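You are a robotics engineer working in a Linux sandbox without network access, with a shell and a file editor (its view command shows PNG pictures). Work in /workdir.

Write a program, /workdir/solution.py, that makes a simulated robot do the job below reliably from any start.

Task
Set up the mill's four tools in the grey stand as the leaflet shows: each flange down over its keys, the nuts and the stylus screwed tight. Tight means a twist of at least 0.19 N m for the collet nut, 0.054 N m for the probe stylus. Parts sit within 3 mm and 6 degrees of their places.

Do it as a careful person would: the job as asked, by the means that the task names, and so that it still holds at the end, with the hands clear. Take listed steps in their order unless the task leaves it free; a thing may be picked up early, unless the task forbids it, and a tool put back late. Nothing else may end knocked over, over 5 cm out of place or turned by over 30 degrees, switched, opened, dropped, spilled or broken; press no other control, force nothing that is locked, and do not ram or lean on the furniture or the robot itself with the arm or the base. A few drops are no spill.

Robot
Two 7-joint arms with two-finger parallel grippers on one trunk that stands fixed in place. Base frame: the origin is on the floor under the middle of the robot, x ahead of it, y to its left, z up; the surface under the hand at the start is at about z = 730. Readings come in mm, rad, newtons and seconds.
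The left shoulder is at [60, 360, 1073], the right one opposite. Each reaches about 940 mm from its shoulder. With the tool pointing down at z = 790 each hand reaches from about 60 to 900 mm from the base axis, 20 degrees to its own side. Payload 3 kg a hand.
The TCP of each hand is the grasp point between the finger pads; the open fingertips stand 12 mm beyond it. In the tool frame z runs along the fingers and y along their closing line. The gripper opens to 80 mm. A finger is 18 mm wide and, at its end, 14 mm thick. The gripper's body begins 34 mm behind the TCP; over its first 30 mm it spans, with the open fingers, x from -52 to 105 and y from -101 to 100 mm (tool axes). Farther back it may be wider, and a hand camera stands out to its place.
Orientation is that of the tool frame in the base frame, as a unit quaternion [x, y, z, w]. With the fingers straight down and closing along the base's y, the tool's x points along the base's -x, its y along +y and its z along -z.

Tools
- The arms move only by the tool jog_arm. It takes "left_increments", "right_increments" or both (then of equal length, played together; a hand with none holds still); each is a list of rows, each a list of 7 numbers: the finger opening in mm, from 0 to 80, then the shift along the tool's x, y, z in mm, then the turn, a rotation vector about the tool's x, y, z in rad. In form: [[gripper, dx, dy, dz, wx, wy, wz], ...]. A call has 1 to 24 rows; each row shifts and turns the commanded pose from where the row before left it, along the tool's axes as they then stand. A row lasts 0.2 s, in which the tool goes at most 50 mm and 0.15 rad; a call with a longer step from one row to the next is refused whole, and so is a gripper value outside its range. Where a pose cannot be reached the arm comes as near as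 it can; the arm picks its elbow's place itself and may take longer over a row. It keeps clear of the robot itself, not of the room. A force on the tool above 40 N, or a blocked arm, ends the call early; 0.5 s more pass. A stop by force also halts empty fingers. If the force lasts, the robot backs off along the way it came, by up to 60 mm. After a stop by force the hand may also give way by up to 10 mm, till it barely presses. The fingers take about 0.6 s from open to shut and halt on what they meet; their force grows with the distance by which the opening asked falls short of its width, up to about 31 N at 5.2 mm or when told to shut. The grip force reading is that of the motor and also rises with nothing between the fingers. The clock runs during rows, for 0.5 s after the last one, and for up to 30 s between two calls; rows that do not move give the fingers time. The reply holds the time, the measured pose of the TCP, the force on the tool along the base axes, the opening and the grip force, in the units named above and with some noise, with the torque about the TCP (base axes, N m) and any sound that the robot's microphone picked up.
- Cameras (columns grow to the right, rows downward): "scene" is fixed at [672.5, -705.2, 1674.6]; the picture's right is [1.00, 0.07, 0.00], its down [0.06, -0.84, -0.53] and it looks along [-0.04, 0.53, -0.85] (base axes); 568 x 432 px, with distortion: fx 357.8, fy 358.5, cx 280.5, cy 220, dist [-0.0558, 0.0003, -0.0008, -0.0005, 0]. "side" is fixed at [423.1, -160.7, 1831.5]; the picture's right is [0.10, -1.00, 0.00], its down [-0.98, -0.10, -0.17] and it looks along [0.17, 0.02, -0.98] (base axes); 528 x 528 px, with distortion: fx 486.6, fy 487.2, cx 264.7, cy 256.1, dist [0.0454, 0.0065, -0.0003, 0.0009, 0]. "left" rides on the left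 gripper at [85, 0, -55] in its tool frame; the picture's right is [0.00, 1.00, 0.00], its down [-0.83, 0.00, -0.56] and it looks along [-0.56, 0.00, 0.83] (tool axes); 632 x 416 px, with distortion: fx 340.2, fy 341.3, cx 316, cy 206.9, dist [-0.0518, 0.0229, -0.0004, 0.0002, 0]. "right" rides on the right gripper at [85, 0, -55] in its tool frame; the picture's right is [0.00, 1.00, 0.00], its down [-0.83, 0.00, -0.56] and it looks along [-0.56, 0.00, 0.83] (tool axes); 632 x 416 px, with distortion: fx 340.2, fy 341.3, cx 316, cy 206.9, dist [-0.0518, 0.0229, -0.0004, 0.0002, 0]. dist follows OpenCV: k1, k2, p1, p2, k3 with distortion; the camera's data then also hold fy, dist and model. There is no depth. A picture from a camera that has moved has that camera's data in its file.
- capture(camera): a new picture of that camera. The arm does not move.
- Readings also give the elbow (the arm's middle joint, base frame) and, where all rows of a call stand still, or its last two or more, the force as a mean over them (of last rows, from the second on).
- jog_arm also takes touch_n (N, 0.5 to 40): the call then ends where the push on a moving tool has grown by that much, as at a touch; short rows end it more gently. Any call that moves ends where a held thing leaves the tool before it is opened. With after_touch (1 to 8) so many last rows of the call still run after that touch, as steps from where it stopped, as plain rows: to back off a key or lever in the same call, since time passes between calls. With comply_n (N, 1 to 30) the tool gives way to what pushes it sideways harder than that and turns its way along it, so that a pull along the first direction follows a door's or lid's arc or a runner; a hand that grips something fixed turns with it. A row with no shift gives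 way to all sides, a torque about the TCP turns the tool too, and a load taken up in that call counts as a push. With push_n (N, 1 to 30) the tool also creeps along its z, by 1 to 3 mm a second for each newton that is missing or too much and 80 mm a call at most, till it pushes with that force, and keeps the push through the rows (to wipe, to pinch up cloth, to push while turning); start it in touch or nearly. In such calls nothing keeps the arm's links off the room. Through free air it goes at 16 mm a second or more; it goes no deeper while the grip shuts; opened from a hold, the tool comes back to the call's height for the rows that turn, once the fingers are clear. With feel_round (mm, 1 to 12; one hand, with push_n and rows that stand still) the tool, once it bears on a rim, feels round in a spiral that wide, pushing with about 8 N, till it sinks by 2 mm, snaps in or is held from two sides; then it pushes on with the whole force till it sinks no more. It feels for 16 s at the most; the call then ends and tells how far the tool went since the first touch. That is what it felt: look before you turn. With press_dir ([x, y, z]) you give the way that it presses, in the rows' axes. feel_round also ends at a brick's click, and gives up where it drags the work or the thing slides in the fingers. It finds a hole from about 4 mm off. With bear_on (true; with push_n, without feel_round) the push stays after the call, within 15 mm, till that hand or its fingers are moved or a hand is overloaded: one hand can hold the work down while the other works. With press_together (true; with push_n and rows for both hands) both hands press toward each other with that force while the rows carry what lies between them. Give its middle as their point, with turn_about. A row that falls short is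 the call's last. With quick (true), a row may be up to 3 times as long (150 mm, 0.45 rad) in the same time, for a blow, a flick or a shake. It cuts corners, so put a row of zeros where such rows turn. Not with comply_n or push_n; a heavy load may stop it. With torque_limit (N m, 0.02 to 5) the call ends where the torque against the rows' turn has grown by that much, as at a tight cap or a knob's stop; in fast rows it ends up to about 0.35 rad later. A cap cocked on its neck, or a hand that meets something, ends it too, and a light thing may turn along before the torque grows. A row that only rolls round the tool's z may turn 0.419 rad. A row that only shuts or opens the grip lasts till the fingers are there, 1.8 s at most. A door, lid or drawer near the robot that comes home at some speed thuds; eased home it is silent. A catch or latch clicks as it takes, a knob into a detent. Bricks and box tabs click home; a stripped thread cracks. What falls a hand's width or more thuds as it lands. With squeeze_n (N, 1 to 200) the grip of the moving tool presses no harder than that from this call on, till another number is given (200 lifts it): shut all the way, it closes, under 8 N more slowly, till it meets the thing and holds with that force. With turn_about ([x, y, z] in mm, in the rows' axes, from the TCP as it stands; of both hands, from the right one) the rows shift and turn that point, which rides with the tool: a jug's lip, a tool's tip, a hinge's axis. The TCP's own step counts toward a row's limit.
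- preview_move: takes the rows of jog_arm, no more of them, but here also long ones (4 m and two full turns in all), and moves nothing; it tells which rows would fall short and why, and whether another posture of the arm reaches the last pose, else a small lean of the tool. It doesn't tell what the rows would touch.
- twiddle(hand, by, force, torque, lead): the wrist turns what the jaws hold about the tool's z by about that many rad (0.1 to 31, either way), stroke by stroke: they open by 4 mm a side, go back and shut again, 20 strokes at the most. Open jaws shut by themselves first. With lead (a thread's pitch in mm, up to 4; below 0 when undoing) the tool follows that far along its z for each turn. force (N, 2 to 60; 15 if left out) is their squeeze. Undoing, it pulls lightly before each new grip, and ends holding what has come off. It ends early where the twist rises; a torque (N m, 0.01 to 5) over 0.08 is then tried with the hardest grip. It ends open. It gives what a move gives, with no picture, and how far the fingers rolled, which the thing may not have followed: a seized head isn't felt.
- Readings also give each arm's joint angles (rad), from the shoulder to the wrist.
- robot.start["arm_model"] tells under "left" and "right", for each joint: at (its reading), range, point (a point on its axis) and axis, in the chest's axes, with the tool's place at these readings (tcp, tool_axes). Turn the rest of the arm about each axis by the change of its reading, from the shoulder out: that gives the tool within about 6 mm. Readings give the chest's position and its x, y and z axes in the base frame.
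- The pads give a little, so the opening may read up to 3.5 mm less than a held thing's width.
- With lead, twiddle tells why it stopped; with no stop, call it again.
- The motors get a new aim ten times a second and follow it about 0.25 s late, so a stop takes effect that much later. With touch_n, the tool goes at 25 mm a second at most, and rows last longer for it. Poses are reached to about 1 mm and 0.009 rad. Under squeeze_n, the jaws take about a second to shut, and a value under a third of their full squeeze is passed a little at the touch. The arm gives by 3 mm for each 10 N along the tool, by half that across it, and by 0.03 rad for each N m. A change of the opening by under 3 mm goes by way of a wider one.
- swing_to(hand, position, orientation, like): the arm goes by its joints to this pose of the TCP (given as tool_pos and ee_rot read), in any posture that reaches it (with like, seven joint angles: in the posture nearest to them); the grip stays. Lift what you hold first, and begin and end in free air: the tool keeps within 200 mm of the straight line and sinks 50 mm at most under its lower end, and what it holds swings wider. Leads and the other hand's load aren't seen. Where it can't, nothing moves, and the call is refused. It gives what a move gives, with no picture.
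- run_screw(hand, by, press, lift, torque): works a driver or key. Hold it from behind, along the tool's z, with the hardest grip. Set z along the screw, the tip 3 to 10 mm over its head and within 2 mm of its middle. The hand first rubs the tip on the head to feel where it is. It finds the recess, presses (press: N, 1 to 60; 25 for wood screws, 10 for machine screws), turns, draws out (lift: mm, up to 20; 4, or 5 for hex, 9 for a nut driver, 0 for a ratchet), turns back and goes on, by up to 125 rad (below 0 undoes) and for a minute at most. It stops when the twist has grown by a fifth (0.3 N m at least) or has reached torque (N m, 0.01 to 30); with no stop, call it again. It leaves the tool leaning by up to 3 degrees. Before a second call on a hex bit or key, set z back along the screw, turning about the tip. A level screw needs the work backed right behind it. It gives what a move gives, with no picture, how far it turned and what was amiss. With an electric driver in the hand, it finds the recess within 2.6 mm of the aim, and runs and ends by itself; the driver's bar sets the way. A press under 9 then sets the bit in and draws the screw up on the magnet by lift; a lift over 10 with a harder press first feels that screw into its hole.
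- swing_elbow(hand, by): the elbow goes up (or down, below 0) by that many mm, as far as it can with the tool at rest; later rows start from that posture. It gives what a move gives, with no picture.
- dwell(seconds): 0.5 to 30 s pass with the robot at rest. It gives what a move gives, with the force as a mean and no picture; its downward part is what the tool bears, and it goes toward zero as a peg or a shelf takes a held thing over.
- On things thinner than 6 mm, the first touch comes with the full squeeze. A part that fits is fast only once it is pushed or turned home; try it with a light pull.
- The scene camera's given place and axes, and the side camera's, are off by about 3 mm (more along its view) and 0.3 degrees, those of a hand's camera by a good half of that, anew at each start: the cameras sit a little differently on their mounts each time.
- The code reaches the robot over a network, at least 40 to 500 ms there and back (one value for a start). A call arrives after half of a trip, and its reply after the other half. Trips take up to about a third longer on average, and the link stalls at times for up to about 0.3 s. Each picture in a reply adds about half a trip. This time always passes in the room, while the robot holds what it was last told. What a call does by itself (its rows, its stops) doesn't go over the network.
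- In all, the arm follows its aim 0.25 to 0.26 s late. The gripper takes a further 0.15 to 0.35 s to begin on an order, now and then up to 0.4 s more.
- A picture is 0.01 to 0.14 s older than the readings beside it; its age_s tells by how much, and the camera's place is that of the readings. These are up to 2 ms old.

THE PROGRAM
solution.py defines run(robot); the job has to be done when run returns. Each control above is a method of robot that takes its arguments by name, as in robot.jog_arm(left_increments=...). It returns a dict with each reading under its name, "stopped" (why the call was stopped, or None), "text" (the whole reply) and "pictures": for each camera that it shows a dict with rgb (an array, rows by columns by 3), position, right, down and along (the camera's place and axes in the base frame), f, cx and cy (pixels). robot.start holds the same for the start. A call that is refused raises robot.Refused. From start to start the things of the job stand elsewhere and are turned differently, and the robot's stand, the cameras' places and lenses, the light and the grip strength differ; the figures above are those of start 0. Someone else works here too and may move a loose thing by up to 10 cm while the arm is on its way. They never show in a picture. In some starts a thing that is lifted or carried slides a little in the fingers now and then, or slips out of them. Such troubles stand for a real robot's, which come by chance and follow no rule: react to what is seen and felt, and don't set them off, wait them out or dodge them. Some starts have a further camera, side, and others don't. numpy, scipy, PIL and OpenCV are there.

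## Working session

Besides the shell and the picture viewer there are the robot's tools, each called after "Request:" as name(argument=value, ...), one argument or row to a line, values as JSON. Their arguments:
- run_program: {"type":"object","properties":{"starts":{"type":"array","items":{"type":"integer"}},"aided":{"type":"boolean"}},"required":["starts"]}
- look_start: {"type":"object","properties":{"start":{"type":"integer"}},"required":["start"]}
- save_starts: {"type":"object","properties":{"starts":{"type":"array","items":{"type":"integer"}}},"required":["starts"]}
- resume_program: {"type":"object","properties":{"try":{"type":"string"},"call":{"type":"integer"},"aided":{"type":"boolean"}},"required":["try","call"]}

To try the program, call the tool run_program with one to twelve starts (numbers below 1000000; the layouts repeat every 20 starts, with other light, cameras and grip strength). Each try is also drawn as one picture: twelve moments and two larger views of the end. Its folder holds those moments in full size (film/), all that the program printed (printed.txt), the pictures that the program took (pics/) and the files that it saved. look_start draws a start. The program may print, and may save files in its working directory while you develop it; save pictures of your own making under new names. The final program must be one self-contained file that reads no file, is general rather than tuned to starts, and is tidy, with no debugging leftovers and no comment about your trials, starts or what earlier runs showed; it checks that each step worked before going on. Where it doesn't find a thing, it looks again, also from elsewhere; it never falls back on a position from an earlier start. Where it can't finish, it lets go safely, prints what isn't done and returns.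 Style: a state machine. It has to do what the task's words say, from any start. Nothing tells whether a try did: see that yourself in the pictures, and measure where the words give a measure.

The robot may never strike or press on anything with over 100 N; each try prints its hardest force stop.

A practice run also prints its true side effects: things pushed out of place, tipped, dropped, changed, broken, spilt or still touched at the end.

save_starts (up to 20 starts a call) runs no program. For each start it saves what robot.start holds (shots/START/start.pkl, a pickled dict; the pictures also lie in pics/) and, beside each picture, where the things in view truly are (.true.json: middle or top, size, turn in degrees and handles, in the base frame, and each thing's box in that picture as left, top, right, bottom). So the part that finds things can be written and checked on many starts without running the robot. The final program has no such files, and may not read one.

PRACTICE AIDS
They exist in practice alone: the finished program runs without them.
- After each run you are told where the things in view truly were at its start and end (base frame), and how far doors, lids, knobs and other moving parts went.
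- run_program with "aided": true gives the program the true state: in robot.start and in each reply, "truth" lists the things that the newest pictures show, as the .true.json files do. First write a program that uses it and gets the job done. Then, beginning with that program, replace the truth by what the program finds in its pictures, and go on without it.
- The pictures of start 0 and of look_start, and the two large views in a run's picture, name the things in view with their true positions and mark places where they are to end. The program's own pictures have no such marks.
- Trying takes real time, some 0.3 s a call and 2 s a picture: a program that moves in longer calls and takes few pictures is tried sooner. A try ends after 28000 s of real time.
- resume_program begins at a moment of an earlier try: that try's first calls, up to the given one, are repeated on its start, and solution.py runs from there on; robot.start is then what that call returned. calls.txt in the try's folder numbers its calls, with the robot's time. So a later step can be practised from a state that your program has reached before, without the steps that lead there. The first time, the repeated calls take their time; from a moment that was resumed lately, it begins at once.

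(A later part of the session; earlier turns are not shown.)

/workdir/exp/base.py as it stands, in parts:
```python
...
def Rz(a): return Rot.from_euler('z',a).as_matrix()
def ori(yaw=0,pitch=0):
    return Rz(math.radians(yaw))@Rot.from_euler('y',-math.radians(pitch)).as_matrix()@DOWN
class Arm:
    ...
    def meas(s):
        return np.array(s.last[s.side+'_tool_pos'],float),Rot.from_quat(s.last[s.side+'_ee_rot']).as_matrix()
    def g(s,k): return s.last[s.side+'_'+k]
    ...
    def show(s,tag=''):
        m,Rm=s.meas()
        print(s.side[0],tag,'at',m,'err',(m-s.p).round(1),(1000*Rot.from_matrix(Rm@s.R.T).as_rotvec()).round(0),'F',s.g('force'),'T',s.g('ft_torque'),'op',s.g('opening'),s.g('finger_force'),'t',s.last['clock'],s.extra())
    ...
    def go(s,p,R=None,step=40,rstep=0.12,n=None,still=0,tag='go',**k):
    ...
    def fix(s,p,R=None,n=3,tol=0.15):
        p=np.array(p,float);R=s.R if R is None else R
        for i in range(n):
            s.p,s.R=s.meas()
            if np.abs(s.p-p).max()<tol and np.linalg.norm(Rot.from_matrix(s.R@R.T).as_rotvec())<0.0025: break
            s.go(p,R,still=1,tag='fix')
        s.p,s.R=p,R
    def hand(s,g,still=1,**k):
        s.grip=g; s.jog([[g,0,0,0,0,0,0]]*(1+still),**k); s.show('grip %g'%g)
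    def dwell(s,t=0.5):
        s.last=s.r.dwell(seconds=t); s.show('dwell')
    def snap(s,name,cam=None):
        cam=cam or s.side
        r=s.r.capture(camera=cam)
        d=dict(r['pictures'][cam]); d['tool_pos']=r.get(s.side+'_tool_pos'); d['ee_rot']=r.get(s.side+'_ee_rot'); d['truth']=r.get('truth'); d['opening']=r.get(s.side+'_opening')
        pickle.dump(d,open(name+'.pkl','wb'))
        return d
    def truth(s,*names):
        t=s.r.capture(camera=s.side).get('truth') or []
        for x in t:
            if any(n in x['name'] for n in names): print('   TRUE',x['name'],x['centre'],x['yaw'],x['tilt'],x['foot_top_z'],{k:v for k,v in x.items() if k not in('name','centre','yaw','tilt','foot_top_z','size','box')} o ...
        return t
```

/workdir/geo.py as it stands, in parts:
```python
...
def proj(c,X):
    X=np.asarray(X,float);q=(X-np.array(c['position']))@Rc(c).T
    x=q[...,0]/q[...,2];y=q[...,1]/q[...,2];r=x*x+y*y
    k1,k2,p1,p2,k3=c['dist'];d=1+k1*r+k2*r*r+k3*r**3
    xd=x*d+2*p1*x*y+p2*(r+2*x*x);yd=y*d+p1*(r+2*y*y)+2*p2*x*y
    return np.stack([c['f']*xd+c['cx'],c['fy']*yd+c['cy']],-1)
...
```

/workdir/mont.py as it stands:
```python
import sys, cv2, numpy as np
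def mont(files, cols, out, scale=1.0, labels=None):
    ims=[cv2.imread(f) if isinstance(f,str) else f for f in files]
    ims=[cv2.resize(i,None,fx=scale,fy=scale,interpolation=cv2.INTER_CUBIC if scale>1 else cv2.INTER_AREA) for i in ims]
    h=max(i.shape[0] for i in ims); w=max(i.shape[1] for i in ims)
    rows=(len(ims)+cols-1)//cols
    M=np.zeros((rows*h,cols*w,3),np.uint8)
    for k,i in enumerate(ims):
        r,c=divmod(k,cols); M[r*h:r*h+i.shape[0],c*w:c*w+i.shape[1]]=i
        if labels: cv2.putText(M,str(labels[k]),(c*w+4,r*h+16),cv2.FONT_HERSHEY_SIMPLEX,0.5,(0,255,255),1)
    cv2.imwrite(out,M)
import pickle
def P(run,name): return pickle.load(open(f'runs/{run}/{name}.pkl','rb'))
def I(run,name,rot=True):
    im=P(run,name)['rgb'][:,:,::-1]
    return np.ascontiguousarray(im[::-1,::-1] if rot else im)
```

View /workdir/v/a.png

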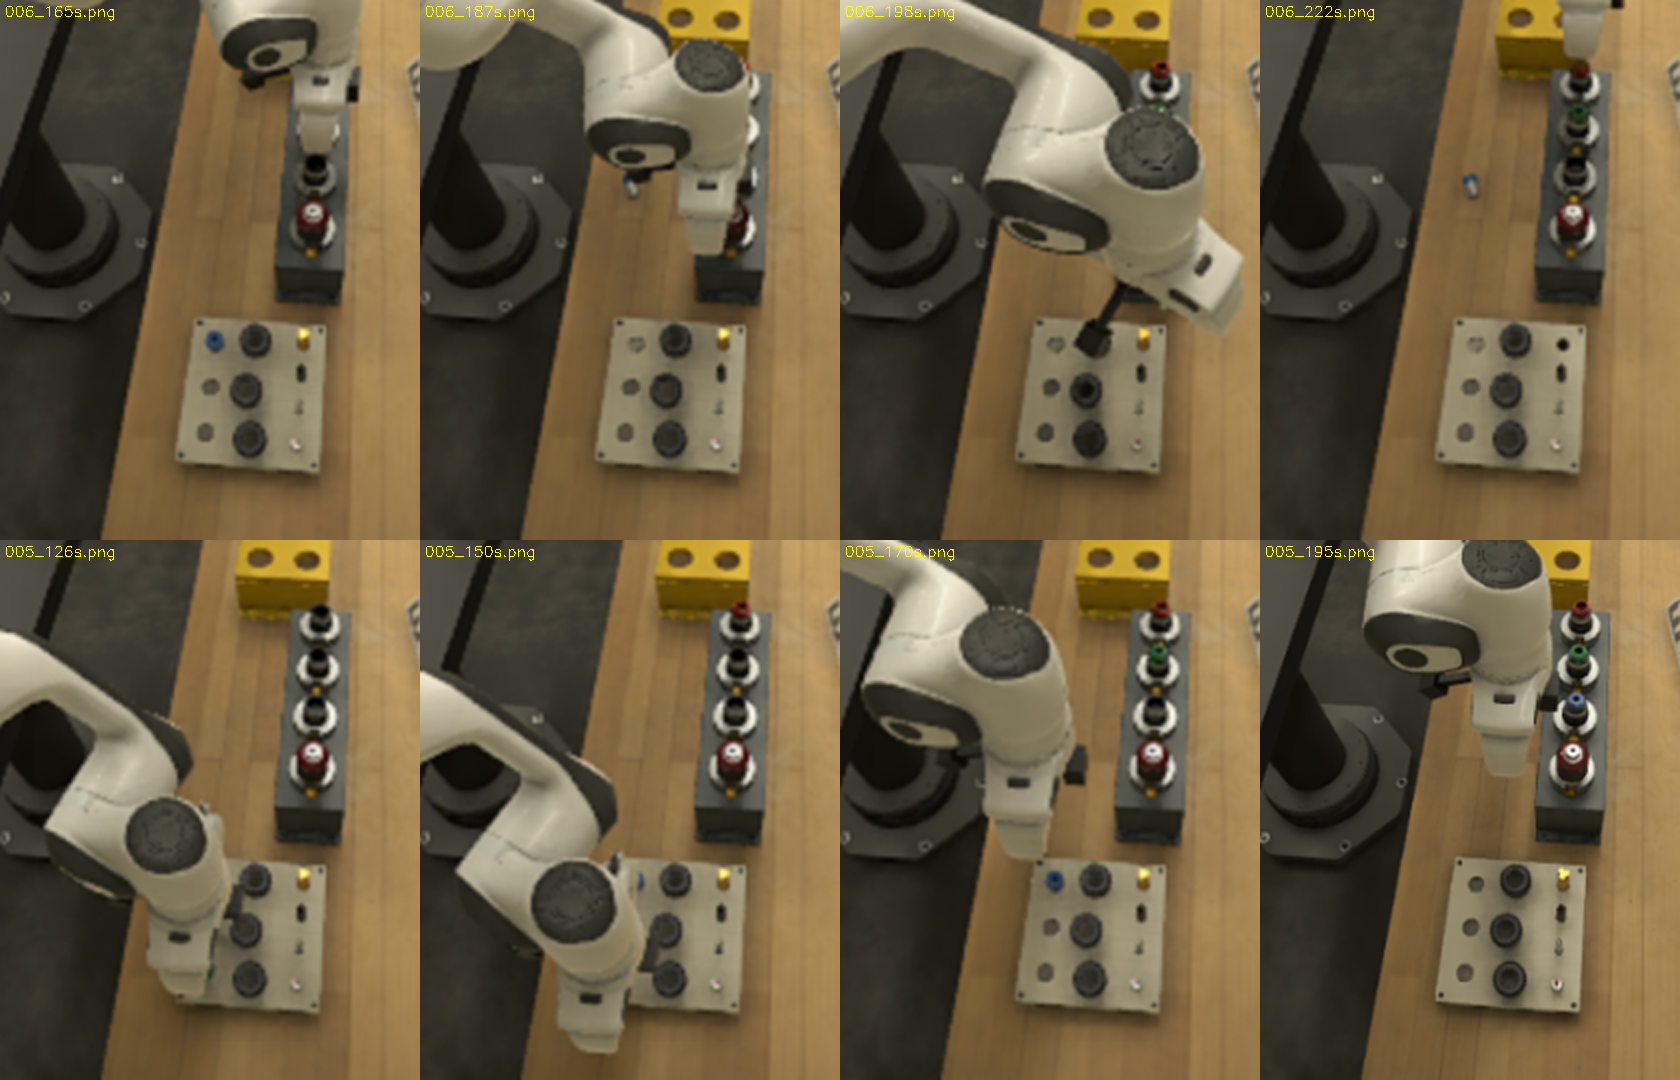

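```bash
cd /workdir; tail -1 runs/006_start0/calls.txt
cat >> exp/base.py <<'E'
    def twiddle(s,**k):
        s.last=s.r.twiddle(hand=s.side,**k); s.show('twiddle %s'%k); s.p,s.R=s.meas(); s.grip=s.g('opening')
        print('    yaw',round(math.degrees(math.atan2(-s.R[1,0],-s.R[0,0])),1),{k:v for k,v in s.last.items() if not k.startswith(('left','right','chest','text','truth','pict','clock','stopped'))})
E
cat > exp/e6.py <<'E'
def run(robot):
    A=Arm(robot,'right')
    A.grip=60
    A.go([670,-66,990],ori(90))
    A.go([670,-66,920],still=1)
    A.go([670,-66,885],step=3,touch_n=4)
    A.go([670,-66,990])
    x,y=596,-516
    A.grip=54
    A.go([x,y,990],ori(90)); A.go([x,y,810],still=1); A.fix([x,y,810],ori(90),n=1)
    A.go([x,y,779],step=20,still=1,touch_n=8)
    A.hand(0,still=2)
    A.go([x,y,830],step=10,still=3)
    A.snap('c0'); A.truth('nut')
    A.go([x,y,990]);A.go([670,-148,990],ori(0));A.go([670,-148,962],still=1);A.fix([670,-148,962],n=1)
    A.snap('d0')
    A.go([670,-148,925],step=5,touch_n=4);A.fix([670,-148,925],n=1)
    A.snap('d1')
    A.go([670,-148,890],step=2,touch_n=4)
    A.dwell()
    A.snap('d2'); A.truth('nut','chamfer','medium')
    A.twiddle(by=3.0,lead=1.5,force=15,torque=0.25)
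    A.snap('d3'); A.truth('nut','chamfer','medium')
    A.twiddle(by=12.0,lead=1.5,force=15,torque=0.25)
    A.snap('d4'); A.truth('nut','chamfer','medium')
E
cat exp/base.py exp/e6.py > solution.py
```

```text
207 281.0 s jog_arm
```

Request:
resume_program(
  try="006_start0",
  call=207,
  aided=true,
)

```text
start 0: the program ran to its end; ended at 388 s after 30 calls; force stops 0; side effects: none; picture: runs/007_start0/film.png
truly, at the start (base frame, mm): collet chuck middle [559.0, 173.0, 808.0], turned -65.0 degrees; large collet middle [547.0, -512.0, 763.0], turned -90.0 degrees; end mill middle [667.0, -446.0, 771.0], turned -90.0 degrees; collet chuck middle [559.0, 91.0, 808.0], turned -125.0 degrees; medium collet middle [547.0, -570.0, 763.0], turned -90.0 degrees; chamfer mill middle [667.0, -490.0, 769.0], turned -90.0 degrees; collet chuck middle [641.0, 91.0, 808.0], turned -30.0 degrees; small collet middle [547.0, -454.0, 763.0], turned -90.0 degrees; twist drill middle [667.0, -534.0, 774.0], turned -90.0 degrees; touch probe middle [641.0, 173.0, 818.0], turned -75.0 degrees; collet nut middle [602.0, -449.0, 766.0], turned -93.0 degrees; collet nut middle [596.0, -516.0, 766.0], turned -90.0 degrees; collet nut middle [607.0, -576.0, 766.0], turned -90.0 degrees; probe stylus middle [667.0, -578.0, 771.0], turned -90.0 degrees; toe strap middle [581.0, 433.0, 737.0], turned 3.0 degrees; setting block middle [730.0, 418.0, 748.0], turned 0.0 degrees
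truly, at the end (base frame, mm): collet chuck middle [670.0, -149.0, 808.0], turned -91.0 degrees; large collet middle [670.0, -66.0, 878.0], turned -90.0 degrees; end mill middle [671.0, -66.0, 897.0], turned -150.0 degrees; collet chuck middle [670.0, -66.0, 808.0], turned -90.0 degrees; medium collet middle [670.0, -150.0, 878.0], turned -94.0 degrees; chamfer mill middle [670.0, -150.0, 895.0], turned -149.0 degrees; collet chuck middle [670.0, -230.0, 808.0], turned -90.0 degrees; small collet middle [506.0, -200.0, 742.0], turned -160.0 degrees; twist drill middle [653.0, -230.0, 893.0], turned -152.0 degrees; touch probe middle [670.0, -313.0, 818.0], turned -90.0 degrees; collet nut middle [602.0, -449.0, 766.0], turned -93.0 degrees; collet nut middle [670.0, -149.0, 887.0], turned 42.0 degrees; collet nut middle [607.0, -576.0, 766.0], turned -90.0 degrees; probe stylus middle [667.0, -578.0, 771.0], turned -90.0 degrees; leaflet middle [950.0, -120.0, 863.0], turned -80.0 degrees; toe strap middle [581.0, 505.0, 737.0], turned -2.0 degrees
.8] err [0.1 0.4 1.8] [4. 0. 4.] F [-1.0, -0.1, -0.7] T [0.01, -0.01, 0.01] op 41.8 31.1 t 307.4 
r fix at [ 670.4 -148.6  961.4] err [ 0.4 -0.6 -0.6] [-6.  0. -4.] F [-0.3, -0.3, -1.5] T [0.0, 0.03, -0.02] op 41.8 31.7 t 308.4 
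r go at [ 669.3 -148.4  924.2] err [-0.7 -0.4 -0.8] [-6.  0. -4.] F [-0.3, 0.7, -0.7] T [0.03, 0.01, -0.02] op 41.8 31.0 t 310.7 
r fix at [ 670.3 -148.5  924.9] err [ 0.3 -0.5 -0.1] [ 4.  0. -6.] F [-0.1, -0.2, -0.8] T [0.02, 0.0, 0.01] op 41.8 31.4 t 311.6 
r go at [ 671.  -148.7  905.5] err [ 1.  -0.7 15.5] [-4. -2. -6.] F [1.1, -0.3, -0.3] T [-0.12, -0.02, -0.01] op 41.8 30.7 t 314.9 ["stopped in row 13 (right hand): the force on the tool changed by as much as was asked; the commanded pose now lies on the row's line, as far along as the tool got"]
r dwell at [ 669.9 -148.2  906. ] err [-1.1  0.5  0.5] [ 6. -0.  0.] F [0.1, -0.2, -0.2] T [-0.1, -0.01, -0.02] op 41.8 30.9 t 316.0 
   TRUE medium collet [670.0, -148.0, 878.0] -94.0 0 [860.0, 895.0] 
   TRUE chamfer mill [670.0, -149.0, 895.0] -149.0 0 [860.0, 930.0] 
   TRUE collet nut [602.0, -449.0, 766.0] -93.0 0 [754.0, 779.0] 
   TRUE collet nut [671.0, -148.0, 894.0] -180.0 0 [881.0, 906.0] 
   TRUE collet nut [607.0, -576.0, 766.0] -90.0 0 [754.0, 779.0] 
r twiddle {'by': 3.0, 'lead': 1.5, 'force': 15, 'torque': 0.25} at [ 669.9 -148.9  905.5] err [-1.1 -0.2  0. ] [  13.    2. -908.] F [0.7, -0.3, 0.1] T [0.01, 0.01, 0.01] op 63.6 0.1 t 333.2 ['fingers rolled: 3.002', 'strokes: 3']
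    yaw -52.4 {'fingers rolled': 3.002, 'strokes': 3}
   TRUE medium collet [670.0, -150.0, 878.0] -94.0 0 [860.0, 895.0] 
   TRUE chamfer mill [670.0, -150.0, 895.0] -149.0 0 [860.0, 930.0] 
   TRUE collet nut [602.0, -449.0, 766.0] -93.0 0 [754.0, 779.0] 
   TRUE collet nut [670.0, -149.0, 890.0] 8.0 0 [878.0, 903.0] 
   TRUE collet nut [607.0, -576.0, 766.0] -90.0 0 [754.0, 779.0] 
r twiddle {'by': 12.0, 'lead': 1.5, 'force': 15, 'torque': 0.25} at [ 669.5 -149.1  903.8] err [-0.4 -0.2 -1.7] [ -3.  -3. 566.] F [0.0, -0.2, -0.1] T [0.01, -0.01, -0.01] op 63.5 0.1 t 387.4 ['fingers rolled: 12.008', 'strokes: 5']
    yaw -19.9 {'fingers rolled': 12.008, 'strokes': 5}
   TRUE medium collet [670.0, -150.0, 878.0] -94.0 0 [860.0, 895.0] 
   TRUE chamfer mill [670.0, -150.0, 895.0] -149.0 0 [860.0, 930.0] 
   TRUE collet nut [602.0, -449.0, 766.0] -93.0 0 [754.0, 779.0] 
   TRUE collet nut [670.0, -149.0, 887.0] 42.0 0 [875.0, 900.0] 
   TRUE collet nut [607.0, -576.0, 766.0] -90.0 0 [754.0, 779.0]
```

```bash
cd /workdir; cut -c1-430 runs/007*/printed.txt | head -28
```

```text
r go at [668.9 -65.9 989.1] err [-1.1  0.1 -0.9] [-6.  0.  3.] F [-0.1, -0.5, 0.3] T [0.01, 0.01, 0.02] op 60.3 0.1 t 285.2 
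r go at [670.8 -67.  919.1] err [ 0.8 -1.  -0.9] [-4. -1. -1.] F [0.1, -0.5, 0.1] T [0.01, -0.05, -0.04] op 60.3 0.0 t 286.3 
r go at [671.  -66.  899.8] err [ 1.   0.  14.8] [-4. -1. -1.] F [0.0, -0.9, -0.3] T [0.01, 0.0, -0.02] op 60.3 0.1 t 288.7 ["stopped in row 9 (right hand): the force on the tool changed by as much as was asked; the commanded pose now lies on the row's line, as far along as the tool got"]
r go at [669.3 -66.6 990.1] err [-0.7 -0.6  0.1] [0. 0. 0.] F [0.0, -0.5, -0.6] T [0.04, 0.05, 0.01] op 60.3 0.3 t 289.8 
r go at [ 595.5 -515.6  990.5] err [-0.5  0.4  0.5] [-3.  0.  3.] F [-0.2, 0.8, -0.1] T [-0.01, 0.01, -0.02] op 54.3 0.1 t 292.8 
r go at [ 595.6 -515.8  810.4] err [-0.4  0.2  0.4] [-3.  0.  0.] F [-0.1, -0.7, 0.1] T [0.01, 0.02, -0.01] op 54.3 0.0 t 294.6 
r fix at [ 595.6 -515.7  810.8] err [-0.4  0.3  0.8] [-3.  0.  0.] F [-0.8, 0.3, -0.8] T [0.01, -0.01, 0.02] op 54.3 0.0 t 295.7 
r go at [ 595.8 -516.5  778.6] err [-0.2 -0.5 -0.4] [-3.  0.  0.] F [-0.1, 0.1, -0.3] T [0.02, -0.01, 0.03] op 54.3 0.1 t 297.7 
r grip 0 at [ 595.8 -516.5  778.6] err [-0.2 -0.5 -0.4] [-3.  0.  0.] F [0.1, -0.1, 0.3] T [-0.01, 0.03, 0.01] op 41.8 31.1 t 299.1 
r go at [ 595.7 -516.3  830.3] err [-0.3 -0.3  0.3] [-3.  0.  0.] F [0.4, 0.6, -1.4] T [0.03, 0.0, 0.01] op 41.8 31.0 t 301.5 
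   TRUE collet nut [602.0, -449.0, 766.0] -93.0 0 [754.0, 779.0] 
   TRUE collet nut [596.0, -516.0, 818.0] -90.0 0 [805.0, 830.0] 
   TRUE collet nut [607.0, -576.0, 766.0] -90.0 0 [754.0, 779.0] 
r go at [ 595.1 -517.   988.1] err [-0.9 -1.  -1.9] [-1.  1.  0.] F [0.2, 0.5, -2.2] T [0.0, 0.02, -0.01] op 41.8 31.2 t 303.1 
r go at [ 669.2 -148.8  991.4] err [-0.8 -0.8  1.4] [2. 0. 2.] F [-0.2, 0.2, -1.0] T [0.05, -0.01, 0.05] op 41.8 31.0 t 306.5 
r go at [ 670.1 -147.6  963.8] err [0.1 0.4 1.8] [4. 0. 4.] F [-1.0, -0.1, -0.7] T [0.01, -0.01, 0.01] op 41.8 31.1 t 307.4 
r fix at [ 670.4 -148.6  961.4] err [ 0.4 -0.6 -0.6] [-6.  0. -4.] F [-0.3, -0.3, -1.5] T [0.0, 0.03, -0.02] op 41.8 31.7 t 308.4 
r go at [ 669.3 -148.4  924.2] err [-0.7 -0.4 -0.8] [-6.  0. -4.] F [-0.3, 0.7, -0.7] T [0.03, 0.01, -0.02] op 41.8 31.0 t 310.7 
r fix at [ 670.3 -148.5  924.9] err [ 0.3 -0.5 -0.1] [ 4.  0. -6.] F [-0.1, -0.2, -0.8] T [0.02, 0.0, 0.01] op 41.8 31.4 t 311.6 
r go at [ 671.  -148.7  905.5] err [ 1.  -0.7 15.5] [-4. -2. -6.] F [1.1, -0.3, -0.3] T [-0.12, -0.02, -0.01] op 41.8 30.7 t 314.9 ["stopped in row 13 (right hand): the force on the tool changed by as much as was asked; the commanded pose now lies on the row's line, as far along as the tool got"]
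r dwell at [ 669.9 -148.2  906. ] err [-1.1  0.5  0.5] [ 6. -0.  0.] F [0.1, -0.2, -0.2] T [-0.1, -0.01, -0.02] op 41.8 30.9 t 316.0 
   TRUE medium collet [670.0, -148.0, 878.0] -94.0 0 [860.0, 895.0] 
   TRUE chamfer mill [670.0, -149.0, 895.0] -149.0 0 [860.0, 930.0] 
   TRUE collet nut [602.0, -449.0, 766.0] -93.0 0 [754.0, 779.0] 
   TRUE collet nut [671.0, -148.0, 894.0] -180.0 0 [881.0, 906.0] 
   TRUE collet nut [607.0, -576.0, 766.0] -90.0 0 [754.0, 779.0] 
r twiddle {'by': 3.0, 'lead': 1.5, 'force': 15, 'torque': 0.25} at [ 669.9 -148.9  905.5] err [-1.1 -0.2  0. ] [  13.    2. -908.] F [0.7, -0.3, 0.1] T [0.01, 0.01, 0.01] op 63.6 0.1 t 333.2 ['fingers rolled: 3.002', 'strokes: 3']
    yaw -52.4 {'fingers rolled': 3.002, 'strokes': 3}
```

```bash
cd /workdir; tail -1 runs/007_start0/calls.txt
cat > exp/e7.py <<'E'
def run(robot):
    A=Arm(robot,'right')
    A.grip=54
    A.go([670,-148.5,904],ori(-30))
    A.hand(0,still=2)
    for i in range(6):
        A.go(A.p,A.R@Rz(1.2),rstep=0.15,torque_limit=0.3)
        st=A.last['stopped']
        A.dwell()
        A.truth('nut')
        A.hand(54,still=1)
        A.go([670,-148.5,904],ori(-30),rstep=0.14)
        if st: break
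        A.hand(0,still=2)
    A.snap('a')
    for z in (905,907,908,909,910,911):
        A.go([670,-148.5,z],ori(0),still=1); A.fix([670,-148.5,z],n=1)
        A.hand(0,still=2)
        A.hand(54)
    # stylus
    x,y=667,-578
    A.grip=28
    A.go([670,-148,1000]);A.go([x,y,1000]);A.go([x,y,820],still=1); A.fix([x,y,820],ori(0),n=1)
    A.go([x,y,769],step=20,still=1,touch_n=8)
    A.hand(0,still=2)
    A.go([x,y,820],step=10,still=3)
    A.snap('c0'); A.truth('stylus')
    A.go([x,y,990]);A.go([670,-312.5,990],ori(0));A.go([670,-312.5,930],still=1);A.fix([670,-312.5,928],n=2,tol=0.4)
    A.snap('d0')
    A.go([670,-312.5,912],step=1.5,touch_n=3)
    A.dwell()
    A.snap('d2'); A.truth('stylus','touch')
    A.twiddle(by=6.0,lead=0.7,force=10,torque=0.07)
    A.snap('d3'); A.truth('stylus','touch')
E
cat exp/base.py exp/e7.py > solution.py
```

```text
237 387.6 s capture
```

Request:
resume_program(
  try="007_start0",
  call=237,
  aided=true,
)

```text
start 0: the program ran to its end; ended at 529 s after 85 calls; force stops 1, the hardest at 40 N; side effects: none; picture: runs/008_start0/film.png
truly, at the start (base frame, mm): collet chuck middle [559.0, 173.0, 808.0], turned -65.0 degrees; large collet middle [547.0, -512.0, 763.0], turned -90.0 degrees; end mill middle [667.0, -446.0, 771.0], turned -90.0 degrees; collet chuck middle [559.0, 91.0, 808.0], turned -125.0 degrees; medium collet middle [547.0, -570.0, 763.0], turned -90.0 degrees; chamfer mill middle [667.0, -490.0, 769.0], turned -90.0 degrees; collet chuck middle [641.0, 91.0, 808.0], turned -30.0 degrees; small collet middle [547.0, -454.0, 763.0], turned -90.0 degrees; twist drill middle [667.0, -534.0, 774.0], turned -90.0 degrees; touch probe middle [641.0, 173.0, 818.0], turned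 -75.0 degrees; collet nut middle [602.0, -449.0, 766.0], turned -93.0 degrees; collet nut middle [596.0, -516.0, 766.0], turned -90.0 degrees; collet nut middle [607.0, -576.0, 766.0], turned -90.0 degrees; probe stylus middle [667.0, -578.0, 771.0], turned -90.0 degrees; toe strap middle [581.0, 433.0, 737.0], turned 3.0 degrees; setting block middle [730.0, 418.0, 748.0], turned 0.0 degrees
truly, at the end (base frame, mm): collet chuck middle [670.0, -148.0, 808.0], turned -90.0 degrees; large collet middle [670.0, -66.0, 878.0], turned -90.0 degrees; end mill middle [671.0, -66.0, 897.0], turned -150.0 degrees; collet chuck middle [670.0, -66.0, 808.0], turned -90.0 degrees; medium collet middle [670.0, -148.0, 878.0], turned -93.0 degrees; chamfer mill middle [670.0, -148.0, 895.0], turned -147.0 degrees; collet chuck middle [670.0, -230.0, 808.0], turned -90.0 degrees; small collet middle [506.0, -200.0, 742.0], turned -160.0 degrees; twist drill middle [653.0, -230.0, 893.0], turned -153.0 degrees; touch probe middle [670.0, -313.0, 818.0], turned -90.0 degrees; collet nut middle [602.0, -449.0, 766.0], turned -93.0 degrees; collet nut middle [670.0, -148.0, 886.0], turned 13.0 degrees; collet nut middle [607.0, -576.0, 766.0], turned -90.0 degrees; probe stylus middle [670.0, -313.0, 920.0], turned -73.0 degrees; leaflet middle [950.0, -120.0, 863.0], turned -80.0 degrees; toe strap middle [581.0, 505.0, 737.0], turned -2.0 degrees
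  2.] F [0.1, -0.6, -0.1] T [-0.05, 0.04, -0.02] op 28.2 0.1 t 485.7 ['stops so far: 1, the hardest at 40 N']
r grip 0 at [ 666.5 -576.9  768.4] err [-0.5  1.1 -0.6] [-2. -6.  2.] F [-0.4, -0.1, -0.6] T [0.01, 0.01, -0.01] op 13.1 31.1 t 487.2 ['stops so far: 1, the hardest at 40 N']
r go at [ 666.3 -577.9  819.9] err [-0.7  0.1 -0.1] [-2.  0.  2.] F [0.5, -0.2, 0.4] T [-0.03, -0.02, -0.04] op 13.1 31.3 t 489.6 ['stops so far: 1, the hardest at 40 N']
   TRUE probe stylus [667.0, -578.0, 823.0] -90.0 1 [798.0, 848.0] 
r go at [ 666.8 -577.3  989.9] err [-0.2  0.7 -0.1] [-2.  2.  2.] F [-0.2, 0.4, -0.7] T [-0.03, 0.0, -0.04] op 13.1 31.1 t 491.4 ['stops so far: 1, the hardest at 40 N']
r go at [ 671.4 -313.1  989.2] err [ 1.4 -0.6 -0.8] [-2. -2. -2.] F [-0.3, -0.1, -0.7] T [0.04, 0.0, 0.03] op 13.1 30.8 t 493.4 ['stops so far: 1, the hardest at 40 N']
r go at [ 670.4 -311.9  929.6] err [ 0.4  0.6 -0.4] [ 0. -2. -2.] F [-0.4, 0.3, -0.2] T [-0.01, 0.0, -0.02] op 13.1 30.7 t 494.6 ['stops so far: 1, the hardest at 40 N']
r fix at [ 670.6 -312.9  928.5] err [ 0.6 -0.4  0.5] [ 0. -2. -2.] F [0.4, -0.1, -0.1] T [0.0, 0.03, -0.01] op 13.1 30.3 t 495.5 ['stops so far: 1, the hardest at 40 N']
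r fix at [ 669.6 -313.   928.8] err [-0.4 -0.5  0.8] [ 0. -2. -2.] F [-0.1, -0.2, 0.1] T [0.0, -0.01, 0.01] op 13.1 31.4 t 496.5 ['stops so far: 1, the hardest at 40 N']
r go at [ 669.6 -313.5  917.9] err [-0.4 -1.   5.9] [ 0. -2. -2.] F [1.5, -2.1, -0.9] T [0.01, 0.0, 0.02] op 13.1 31.0 t 498.9 ['stops so far: 1, the hardest at 40 N', "stopped in row 9 (right hand): the force on the tool changed by as much as was asked; the commanded pose now lies on the row's line, as far along as the tool got"]
r dwell at [ 669.6 -313.5  917.9] err [0. 0. 0.] [0. 0. 0.] F [0.3, -1.6, -0.5] T [-0.01, 0.0, 0.05] op 13.1 31.0 t 500.0 ['stops so far: 1, the hardest at 40 N']
   TRUE touch probe [670.0, -313.0, 818.0] -90.0 0 [735.0, 901.0] 
   TRUE probe stylus [670.0, -313.0, 921.0] -90.0 0 [896.0, 946.0] 
r twiddle {'by': 6.0, 'lead': 0.7, 'force': 10, 'torque': 0.07} at [ 669.2 -313.7  917.2] err [-0.4 -0.2 -0.7] [  6.   6. 279.] F [0.6, 0.3, 0.3] T [0.01, 0.03, 0.0] op 22.5 0.1 t 528.3 ['stops so far: 1, the hardest at 40 N', 'fingers rolled: 6.004', 'strokes: 4']
    yaw 15.9 {'stops so far': '1, the hardest at 40 N', 'fingers rolled': 6.004, 'strokes': 4}
   TRUE touch probe [670.0, -313.0, 818.0] -90.0 0 [735.0, 901.0] 
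   TRUE probe stylus [670.0, -313.0, 920.0] -73.0 0 [896.0, 945.0]
```

```bash
cd /workdir; cut -c1-330 runs/008*/printed.txt | grep -v 'nut \[60' | grep -v 'grip 54' | head -48
```

```text
r go at [ 669.2 -148.7  903.7] err [-0.8 -0.2 -0.3] [-1. -2. -0.] F [0.1, 0.5, -0.9] T [0.03, 0.03, -0.05] op 53.7 0.1 t 388.5 
r grip 0 at [ 669.4 -148.6  903.9] err [-0.6 -0.1 -0.1] [ 1. -2. -0.] F [-0.4, -1.5, -0.9] T [0.0, -0.03, -0.04] op 40.9 30.6 t 390.1 
r go at [ 670.  -148.4  903.7] err [ 0.   0.1 -0.3] [-2. -1. -0.] F [-0.4, 0.1, -0.2] T [0.02, -0.01, -0.01] op 40.8 30.9 t 392.4 
r dwell at [ 670.  -148.4  903.7] err [ 0.   0.1 -0.3] [-2. -1. -0.] F [0.4, 0.0, 0.0] T [0.03, -0.01, -0.02] op 40.8 31.0 t 393.5 
   TRUE collet nut [670.0, -149.0, 887.0] -27.0 0 [875.0, 900.0] 
r go at [ 670.1 -148.8  903.5] err [ 0.1 -0.3 -0.5] [1. 2. 6.] F [-0.5, -0.6, -0.8] T [-0.03, -0.01, -0.01] op 53.8 0.0 t 397.4 
r grip 0 at [ 670.  -148.9  903.2] err [ 0.  -0.4 -0.8] [2. 1. 2.] F [-0.3, 0.5, -0.2] T [0.0, -0.01, 0.03] op 41.6 31.1 t 399.4 
r go at [ 670.1 -149.   902.9] err [ 0.1 -0.5 -1.1] [-0. -3. -3.] F [-0.8, -3.0, 1.0] T [-0.01, 0.03, -0.03] op 41.6 31.2 t 401.8 
r dwell at [ 670.1 -149.   902.9] err [ 0.1 -0.5 -1.1] [-0. -3. -3.] F [0.0, -3.7, -0.1] T [-0.02, 0.02, -0.01] op 41.6 30.6 t 402.9 
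   TRUE collet nut [670.0, -149.0, 887.0] -96.0 0 [874.0, 899.0] 
r go at [ 669.9 -148.5  904.1] err [-0.1  0.   0.1] [-3. -5.  4.] F [-0.2, 0.5, 0.1] T [0.02, -0.01, 0.03] op 53.5 0.0 t 406.6 
r grip 0 at [ 669.7 -148.9  903.9] err [-0.3 -0.4 -0.1] [-3. -5.  2.] F [-1.0, -0.3, 0.5] T [0.01, 0.01, 0.02] op 41.4 30.7 t 408.1 
r go at [ 670.  -148.8  903.6] err [ 0.  -0.3 -0.4] [ 4. -2. -0.] F [3.8, 1.5, -0.3] T [-0.02, 0.03, 0.03] op 41.4 31.5 t 410.6 
r dwell at [ 670.  -148.8  903.6] err [ 0.  -0.3 -0.4] [ 3. -3. -3.] F [4.0, 0.2, -0.2] T [0.02, 0.06, 0.07] op 41.4 31.1 t 411.6 
   TRUE collet nut [670.0, -149.0, 887.0] -166.0 0 [874.0, 899.0] 
r go at [ 669.8 -148.8  904. ] err [-0.2 -0.3  0. ] [-1. -2.  2.] F [-0.1, 0.3, -1.1] T [0.01, 0.04, -0.01] op 54.4 0.0 t 415.6 
r grip 0 at [ 669.7 -148.9  902.7] err [-0.3 -0.4 -1.3] [-1. -2.  4.] F [0.1, -0.6, 0.0] T [-0.03, 0.01, -0.01] op 40.2 30.8 t 418.4 
r go at [ 669.9 -148.9  902.4] err [-0.1 -0.4 -1.6] [-3.  0. -0.] F [-1.4, -1.8, 0.0] T [0.01, -0.02, 0.01] op 40.2 30.8 t 420.8 
r dwell at [ 669.9 -148.4  902.4] err [-0.1  0.1 -1.6] [-3.  0.  3.] F [0.4, -2.3, -1.2] T [0.01, -0.03, 0.01] op 40.2 31.4 t 421.8 
   TRUE collet nut [670.0, -148.0, 886.0] 126.0 0 [874.0, 899.0] 
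r go at [ 669.9 -148.9  903.6] err [-0.1 -0.4 -0.4] [2. 1. 6.] F [1.0, 0.7, 0.5] T [0.01, -0.02, 0.01] op 54.4 0.1 t 426.4 
r grip 0 at [ 669.9 -148.5  903.4] err [-0.1  0.  -0.6] [1. 2. 6.] F [0.1, -0.2, -0.4] T [-0.05, -0.01, 0.01] op 41.0 30.8 t 428.0 
r go at [ 669.8 -148.6  903.2] err [-0.2 -0.1 -0.8] [ 3. -0. -3.] F [-0.8, -0.7, -0.1] T [0.01, 0.0, 0.0] op 41.0 30.5 t 430.4 
r dwell at [ 669.8 -148.6  903.2] err [-0.2 -0.1 -0.8] [ 3. -0. -0.] F [0.5, 0.4, -0.1] T [0.02, 0.0, -0.06] op 41.0 30.9 t 431.4 
   TRUE collet nut [670.0, -148.0, 886.0] 57.0 0 [873.0, 898.0] 
r go at [ 669.8 -148.5  903.6] err [-0.2  0.  -0.4] [-2. -1.  8.] F [-0.3, 0.2, 0.5] T [0.0, 0.0, -0.01] op 54.5 0.1 t 435.3 
r grip 0 at [ 669.8 -148.5  903.5] err [-0.2  0.  -0.5] [-2.  1.  6.] F [1.0, 0.8, -0.6] T [-0.05, -0.02, 0.02] op 41.4 30.7 t 436.9 
r go at [ 669.8 -148.5  903.2] err [-0.2  0.  -0.8] [0. 3. 3.] F [0.3, 0.9, 0.2] T [-0.04, 0.15, 0.04] op 41.4 30.8 t 439.2 
r dwell at [ 669.7 -148.4  903.2] err [-0.3  0.1 -0.8] [0. 3. 3.] F [-3.5, 0.4, 1.8] T [-0.09, -0.01, 0.03] op 41.4 30.5 t 440.3 
   TRUE collet nut [670.0, -148.0, 886.0] -12.0 0 [873.0, 898.0] 
r go at [ 669.7 -148.9  903.9] err [-0.3 -0.4 -0.1] [1. 2. 2.] F [0.3, 1.0, -0.4] T [0.02, 0.03, 0.02] op 54.3 0.1 t 444.1 
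r grip 0 at [ 669.7 -148.4  903.8] err [-0.3  0.1 -0.2] [1. 2. 2.] F [0.4, 0.4, 0.2] T [0.14, -0.14, -0.03] op 40.8 31.2 t 445.7 
r go at [ 669.7 -148.4  903.9] err [-0.3  0.1 -1.1] [0. 2. 2.] F [0.2, 0.5, 0.5] T [-0.1, -0.04, 0.07] op 40.8 30.8 t 447.6 
r fix at [ 669.7 -148.4  903.9] err [-0.3  0.1 -1.1] [2. 2. 0.] F [-0.3, 0.1, -2.1] T [-0.14, 0.04, 0.01] op 40.8 30.7 t 448.5 
r grip 0 at [ 669.7 -148.4  903.9] err [-0.3  0.1 -1.1] [0. 2. 0.] F [-0.6, 0.7, -2.6] T [0.07, -0.02, -0.03] op 40.8 31.1 t 449.7 
r go at [ 669.8 -148.4  907. ] err [-0.2  0.1  0. ] [0. 2. 0.] F [-0.2, 0.1, -0.8] T [0.02, 0.01, -0.02] op 54.6 0.1 t 452.0 
r fix at [ 669.7 -148.4  906.8] err [-0.3  0.1 -0.2] [ 2. -6.  0.] F [-0.1, -0.8, 0.6] T [0.03, -0.02, -0.01] op 54.6 0.0 t 453.0 
r grip 0 at [ 669.7 -148.4  906.9] err [-0.3  0.1 -0.1] [ 2. -6.  0.] F [-0.2, 2.9, -0.1] T [-0.03, 0.04, 0.0] op 40.2 31.5 t 454.6 
r go at [ 669.7 -148.7  907.8] err [-0.3 -0.2 -0.2] [ 2. -6.  0.] F [-0.3, -0.9, -0.4] T [0.02, 0.0, 0.02] op 54.5 0.0 t 456.9 
r fix at [ 670.  -148.7  908.2] err [ 0.  -0.2  0.2] [2. 2. 0.] F [0.0, -0.4, 0.1] T [0.02, 0.0, -0.02] op 54.5 0.0 t 457.9 
r grip 0 at [ 670.3 -148.6  910.7] err [ 0.3 -0.1  2.7] [2. 4. 0.] F [0.4, -0.2, 1.0] T [-0.03, 0.0, 0.0] op 11.6 30.9 t 459.0 ['stops so far: 1, the hardest at 40 N', 'stopped in row 1 (right hand): the force on the tool passed its limit at 40 N (the readings are from after the stop); the commanded pose is now the measured one'
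r go at [ 670.3 -148.5  910.7] err [0.3 0.  1.7] [2. 4. 0.] F [-0.4, 1.3, -0.3] T [0.01, 0.02, 0.02] op 53.9 0.0 t 461.1 ['stops so far: 1, the hardest at 40 N']
r fix at [ 670.1 -148.5  909.6] err [0.1 0.  0.6] [ 4. -6.  0.] F [0.3, 0.4, 0.9] T [0.03, 0.02, -0.02] op 53.9 0.2 t 462.1 ['stops so far: 1, the hardest at 40 N']
r grip 0 at [ 670.8 -148.8  912. ] err [ 0.8 -0.3  3. ] [ 4. -4.  0.] F [0.2, -1.9, 4.9] T [0.0, -0.01, -0.03] op 11.5 31.1 t 463.9 ['stops so far: 1, the hardest at 40 N']
r go at [ 670.2 -148.8  910.7] err [ 0.2 -0.3  0.7] [4. 0. 0.] F [0.8, -1.1, -0.6] T [0.01, -0.04, 0.01] op 53.8 0.1 t 466.6 ['stops so far: 1, the hardest at 40 N']
r fix at [ 670.2 -148.8  909.6] err [ 0.2 -0.3 -0.4] [-6. -2.  0.] F [-0.1, -0.6, -0.3] T [0.01, -0.03, 0.01] op 53.8 0.1 t 467.6 ['stops so far: 1, the hardest at 40 N']
r grip 0 at [ 669.9 -148.8  910.7] err [-0.1 -0.3  0.7] [-4. -4.  0.] F [0.0, -0.7, 1.3] T [0.0, 0.02, 0.0] op 11.5 30.9 t 469.6 ['stops so far: 1, the hardest at 40 N']
r go at [ 670.3 -148.8  910.7] err [ 0.3 -0.3 -0.3] [-4. -6.  0.] F [-0.1, 0.4, -0.1] T [0.0, -0.04, 0.0] op 54.0 0.0 t 471.9 ['stops so far: 1, the hardest at 40 N']
```

```bash
cd /workdir; cat > exp/e8.py <<'E'
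def run(robot):
    A=Arm(robot,'right');L=Arm(robot,'left')
    # left hand horizontal-ish, looking toward -y
    L.go([520,200,1050],ori(-90,0))
    L.go([520,130,1050],ori(-90,56))
    c=L.snap('t')
    cp=np.array(c['position']);print(cp,c['along'])
    A.grip=42
    for i,(yaw,pitch,dz) in enumerate([(0,0,-34),(-90,0,-34),(90,0,-34),(0,0,30),(-45,0,60)]):
        A.go([cp[0],cp[1]-260,cp[2]+dz],ori(yaw,pitch),still=1)
        d=L.snap(f'h{i}'); 
        pickle.dump(A.meas(),open(f'pose{i}.pkl','wb'))
    A.go([cp[0],cp[1]-260,cp[2]+dz],ori(0,0),still=1)
E
cat exp/base.py exp/e8.py > solution.py
```

```text
(no output)
```

Request:
run_program(
  starts=[6,11],
)

```text
start 6: the program ran to its end; ended at 35 s after 15 calls; force stops 0; side effects: none; picture: runs/009_start6/film.png
truly, at the start (base frame, mm): collet chuck middle [559.0, 173.0, 808.0], turned -65.0 degrees; large collet middle [547.0, -512.0, 763.0], turned -90.0 degrees; end mill middle [667.0, -446.0, 771.0], turned -90.0 degrees; collet chuck middle [559.0, 91.0, 808.0], turned -125.0 degrees; medium collet middle [547.0, -570.0, 763.0], turned -90.0 degrees; chamfer mill middle [667.0, -490.0, 769.0], turned -90.0 degrees; collet chuck middle [641.0, 91.0, 808.0], turned -30.0 degrees; small collet middle [547.0, -454.0, 763.0], turned -90.0 degrees; twist drill middle [667.0, -534.0, 774.0], turned -90.0 degrees; touch probe middle [641.0, 173.0, 818.0], turned -75.0 degrees; collet nut middle [605.0, -442.0, 766.0], turned -85.0 degrees; collet nut middle [608.0, -510.0, 766.0], turned -86.0 degrees; collet nut middle [614.0, -581.0, 766.0], turned -91.0 degrees; probe stylus middle [667.0, -578.0, 771.0], turned -90.0 degrees; leaflet middle [894.0, -107.0, 863.0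], turned -86.0 degrees; toe strap middle [581.0, 433.0, 737.0], turned 3.0 degrees
truly, at the end (base frame, mm): collet chuck middle [559.0, 173.0, 808.0], turned -65.0 degrees; large collet middle [547.0, -512.0, 763.0], turned -90.0 degrees; end mill middle [667.0, -446.0, 771.0], turned -90.0 degrees; collet chuck middle [559.0, 91.0, 808.0], turned -125.0 degrees; medium collet middle [547.0, -570.0, 763.0], turned -90.0 degrees; chamfer mill middle [667.0, -490.0, 769.0], turned -90.0 degrees; collet chuck middle [641.0, 91.0, 808.0], turned -30.0 degrees; small collet middle [547.0, -454.0, 763.0], turned -90.0 degrees; twist drill middle [667.0, -534.0, 774.0], turned -90.0 degrees; touch probe middle [641.0, 173.0, 818.0], turned -75.0 degrees; collet nut middle [605.0, -442.0, 766.0], turned -85.0 degrees; collet nut middle [608.0, -510.0, 766.0], turned -86.0 degrees; collet nut middle [614.0, -581.0, 766.0], turned -91.0 degrees; probe stylus middle [667.0, -578.0, 771.0], turned -90.0 degrees; toe strap middle [581.0, 433.0, 737.0], turned 3.0 degrees
l go at [ 519.9  200.4 1050.9] err [-0.1  0.4  0.9] [-3. -0. -3.] F [-0.2, 0.3, 0.3] T [0.0, -0.07, 0.0] op 79.9 0.1 t 3.6 
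l go at [ 520.5  128.9 1051.1] err [ 0.5 -1.1  1.1] [-2. -0. -3.] F [-0.5, 0.4, -1.3] T [0.0, 0.01, 0.01] op 79.9 0.2 t 6.5 
[ 521.   222.2 1011.2] [-0.0028 -1.      0.0032]
r go at [522.4 -37.2 978.6] err [1.4 0.6 1.4] [-2.  0.  2.] F [-0.8, -0.4, -0.7] T [-0.03, 0.01, 0.0] op 42.0 0.1 t 10.1 
r go at [519.7 -37.9 977.3] err [-1.3 -0.1  0.1] [-3. -0.  1.] F [0.6, 0.6, -0.2] T [-0.03, -0.03, -0.05] op 42.0 0.0 t 15.0 
r go at [521.8 -37.3 977. ] err [ 0.8  0.5 -0.2] [0. 0. 1.] F [-0.7, 0.5, -0.3] T [-0.01, 0.0, -0.01] op 42.0 0.2 t 23.6 
r go at [ 520.7  -38.2 1041.5] err [-0.3 -0.4  0.3] [-2. -2.  6.] F [-1.3, -0.4, 0.5] T [-0.07, -0.01, -0.01] op 42.0 0.0 t 28.2 
r go at [ 520.5  -37.5 1071.8] err [-0.5  0.3  0.6] [ 2. -1.  1.] F [-0.7, -0.3, -0.7] T [-0.03, -0.04, -0.02] op 42.0 0.0 t 31.7 
r go at [ 521.1  -37.5 1071.3] err [0.1 0.3 0.1] [4. 2. 2.] F [-0.3, 0.3, 0.5] T [0.0, 0.02, -0.01] op 42.0 0.0 t 35.1

start 11: the program ran to its end; ended at 31 s after 15 calls; force stops 0; side effects: none; picture: runs/009_start11/film.png
truly, at the start (base frame, mm): collet chuck middle [559.0, 173.0, 808.0], turned -65.0 degrees; large collet middle [547.0, -512.0, 763.0], turned -90.0 degrees; end mill middle [667.0, -446.0, 771.0], turned -90.0 degrees; collet chuck middle [559.0, 91.0, 808.0], turned -125.0 degrees; medium collet middle [547.0, -570.0, 763.0], turned -90.0 degrees; chamfer mill middle [667.0, -490.0, 769.0], turned -90.0 degrees; collet chuck middle [641.0, 91.0, 808.0], turned -30.0 degrees; small collet middle [547.0, -454.0, 763.0], turned -90.0 degrees; twist drill middle [667.0, -534.0, 774.0], turned -90.0 degrees; touch probe middle [641.0, 173.0, 818.0], turned -75.0 degrees; collet nut middle [606.0, -453.0, 766.0], turned -87.0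 degrees; collet nut middle [607.0, -512.0, 766.0], turned -90.0 degrees; collet nut middle [596.0, -579.0, 766.0], turned -93.0 degrees; probe stylus middle [667.0, -578.0, 771.0], turned -90.0 degrees; toe strap middle [581.0, 433.0, 737.0], turned 3.0 degrees; setting block middle [730.0, 418.0, 748.0], turned 0.0 degrees
truly, at the end (base frame, mm): collet chuck middle [559.0, 173.0, 808.0], turned -65.0 degrees; large collet middle [547.0, -512.0, 763.0], turned -90.0 degrees; end mill middle [667.0, -446.0, 771.0], turned -90.0 degrees; collet chuck middle [559.0, 91.0, 808.0], turned -125.0 degrees; medium collet middle [547.0, -570.0, 763.0], turned -90.0 degrees; chamfer mill middle [667.0, -490.0, 769.0], turned -90.0 degrees; collet chuck middle [641.0, 91.0, 808.0], turned -30.0 degrees; small collet middle [547.0, -454.0, 763.0], turned -90.0 degrees; twist drill middle [667.0, -534.0, 774.0], turned -90.0 degrees; touch probe middle [641.0, 173.0, 818.0], turned -75.0 degrees; collet nut middle [606.0, -453.0, 766.0], turned -87.0 degrees; collet nut middle [607.0, -512.0, 766.0], turned -90.0 degrees; collet nut middle [596.0, -579.0, 766.0], turned -93.0 degrees; probe stylus middle [667.0, -578.0, 771.0], turned -90.0 degrees; toe strap middle [581.0, 433.0, 737.0], turned 3.0 degrees
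l go at [ 521.3  201.2 1051.1] err [1.3 1.2 1.1] [ 0.  0. -3.] F [-0.1, -1.0, 0.8] T [-0.01, -0.02, 0.03] op 80.0 0.1 t 3.5 
l go at [ 519.2  129.5 1052.4] err [-0.8 -0.5  2.4] [ 5.  1. -1.] F [-0.6, -0.6, -0.5] T [-0.01, 0.0, -0.01] op 80.0 0.0 t 6.1 
[ 519.4  222.9 1013.2] [-0.001  -1.     -0.0002]
r go at [521.  -36.8 976.9] err [ 1.6  0.3 -2.3] [-2.  0.  0.] F [0.4, -0.2, 0.4] T [0.01, 0.04, -0.01] op 42.1 0.1 t 9.1 
r go at [519.  -36.8 979.2] err [-0.4  0.3  0. ] [ 0. -3.  3.] F [0.8, -0.4, -0.5] T [0.02, 0.0, -0.05] op 42.1 0.0 t 13.5 
r go at [519.6 -38.4 978.9] err [ 0.2 -1.3 -0.3] [-1.  4.  0.] F [-0.2, -0.2, -0.3] T [-0.01, 0.02, 0.02] op 42.1 0.0 t 21.1 
r go at [ 518.6  -37.2 1044.1] err [-0.8 -0.1  0.9] [ 4.  0. -2.] F [0.4, -0.6, 0.1] T [0.0, -0.04, -0.02] op 42.1 0.0 t 25.3 
r go at [ 519.2  -37.9 1073.3] err [-0.2 -0.8  0.1] [2. 4. 1.] F [-0.4, 0.4, 0.1] T [-0.01, 0.06, 0.0] op 42.1 0.1 t 28.0 
r go at [ 518.9  -37.7 1073.3] err [-0.5 -0.6  0.1] [0. 2. 0.] F [0.1, 0.5, -0.5] T [0.0, 0.0, -0.04] op 42.1 0.1 t 30.7
```

```bash
cd /workdir; ls -la --time-style=full-iso runs/009* runs/010* | grep -E 'printed|t.pkl|h4'; cat > /tmp/h.py <<'E'
import sys; sys.path.insert(0,'/workdir')
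from geo import *
import glob
R=glob.glob('runs/009*')[0][5:]
ims=[]
for i,ax in ((0,0),(1,1),(2,1)):
    c=P(R,f'h{i}');p,Rm=P(R,f'pose{i}');s=3.5
    us=np.arange(-120,120,1/s);zs=np.arange(-130,25,1/s)
    Z,U=np.meshgrid(zs,us,indexing='ij')
    X=p+U[...,None]*Rm[:,ax]+Z[...,None]*Rm[:,2]
    uv=proj(c,X).astype(np.float32)
    im=cv2.remap(np.ascontiguousarray(c['rgb'][:,:,::-1]),uv[...,0],uv[...,1],cv2.INTER_CUBIC)
    for z in range(-130,25,10):
        r=int(round((z+130)*s));im[r:r+1,::5]=(255,255,0);cv2.putText(im,'%d'%z,(0,r),0,0.35,(0,255,255),1)
    for u in range(-120,120,10):
        r=int(round((u+120)*s));im[::5,r:r+1]=(255,255,0);cv2.putText(im,'%d'%u,(r,10),0,0.3,(0,255,255),1)
    ims.append(im)
ims.append(cv2.resize(I(R,'h4'),None,fx=1.3,fy=1.3))
mont(ims,2,'v/a.png')
E
python3 /tmp/h.py
```

```text
-rw-r--r--  1 agent agent  789406 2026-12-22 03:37:08.445155582 +0000 h4.pkl
-rw-r--r--  1 agent agent    1047 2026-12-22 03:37:10.237852021 +0000 printed.txt
-rw-r--r--  1 agent agent  789406 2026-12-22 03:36:44.740605475 +0000 t.pkl
-rw-r--r--  1 agent agent  789406 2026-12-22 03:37:11.759834854 +0000 h4.pkl
-rw-r--r--  1 agent agent    1049 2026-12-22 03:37:13.907888926 +0000 printed.txt
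-rw-r--r--  1 agent agent  789406 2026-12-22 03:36:45.253125394 +0000 t.pklls: cannot access 'runs/010*': No such file or directory
```

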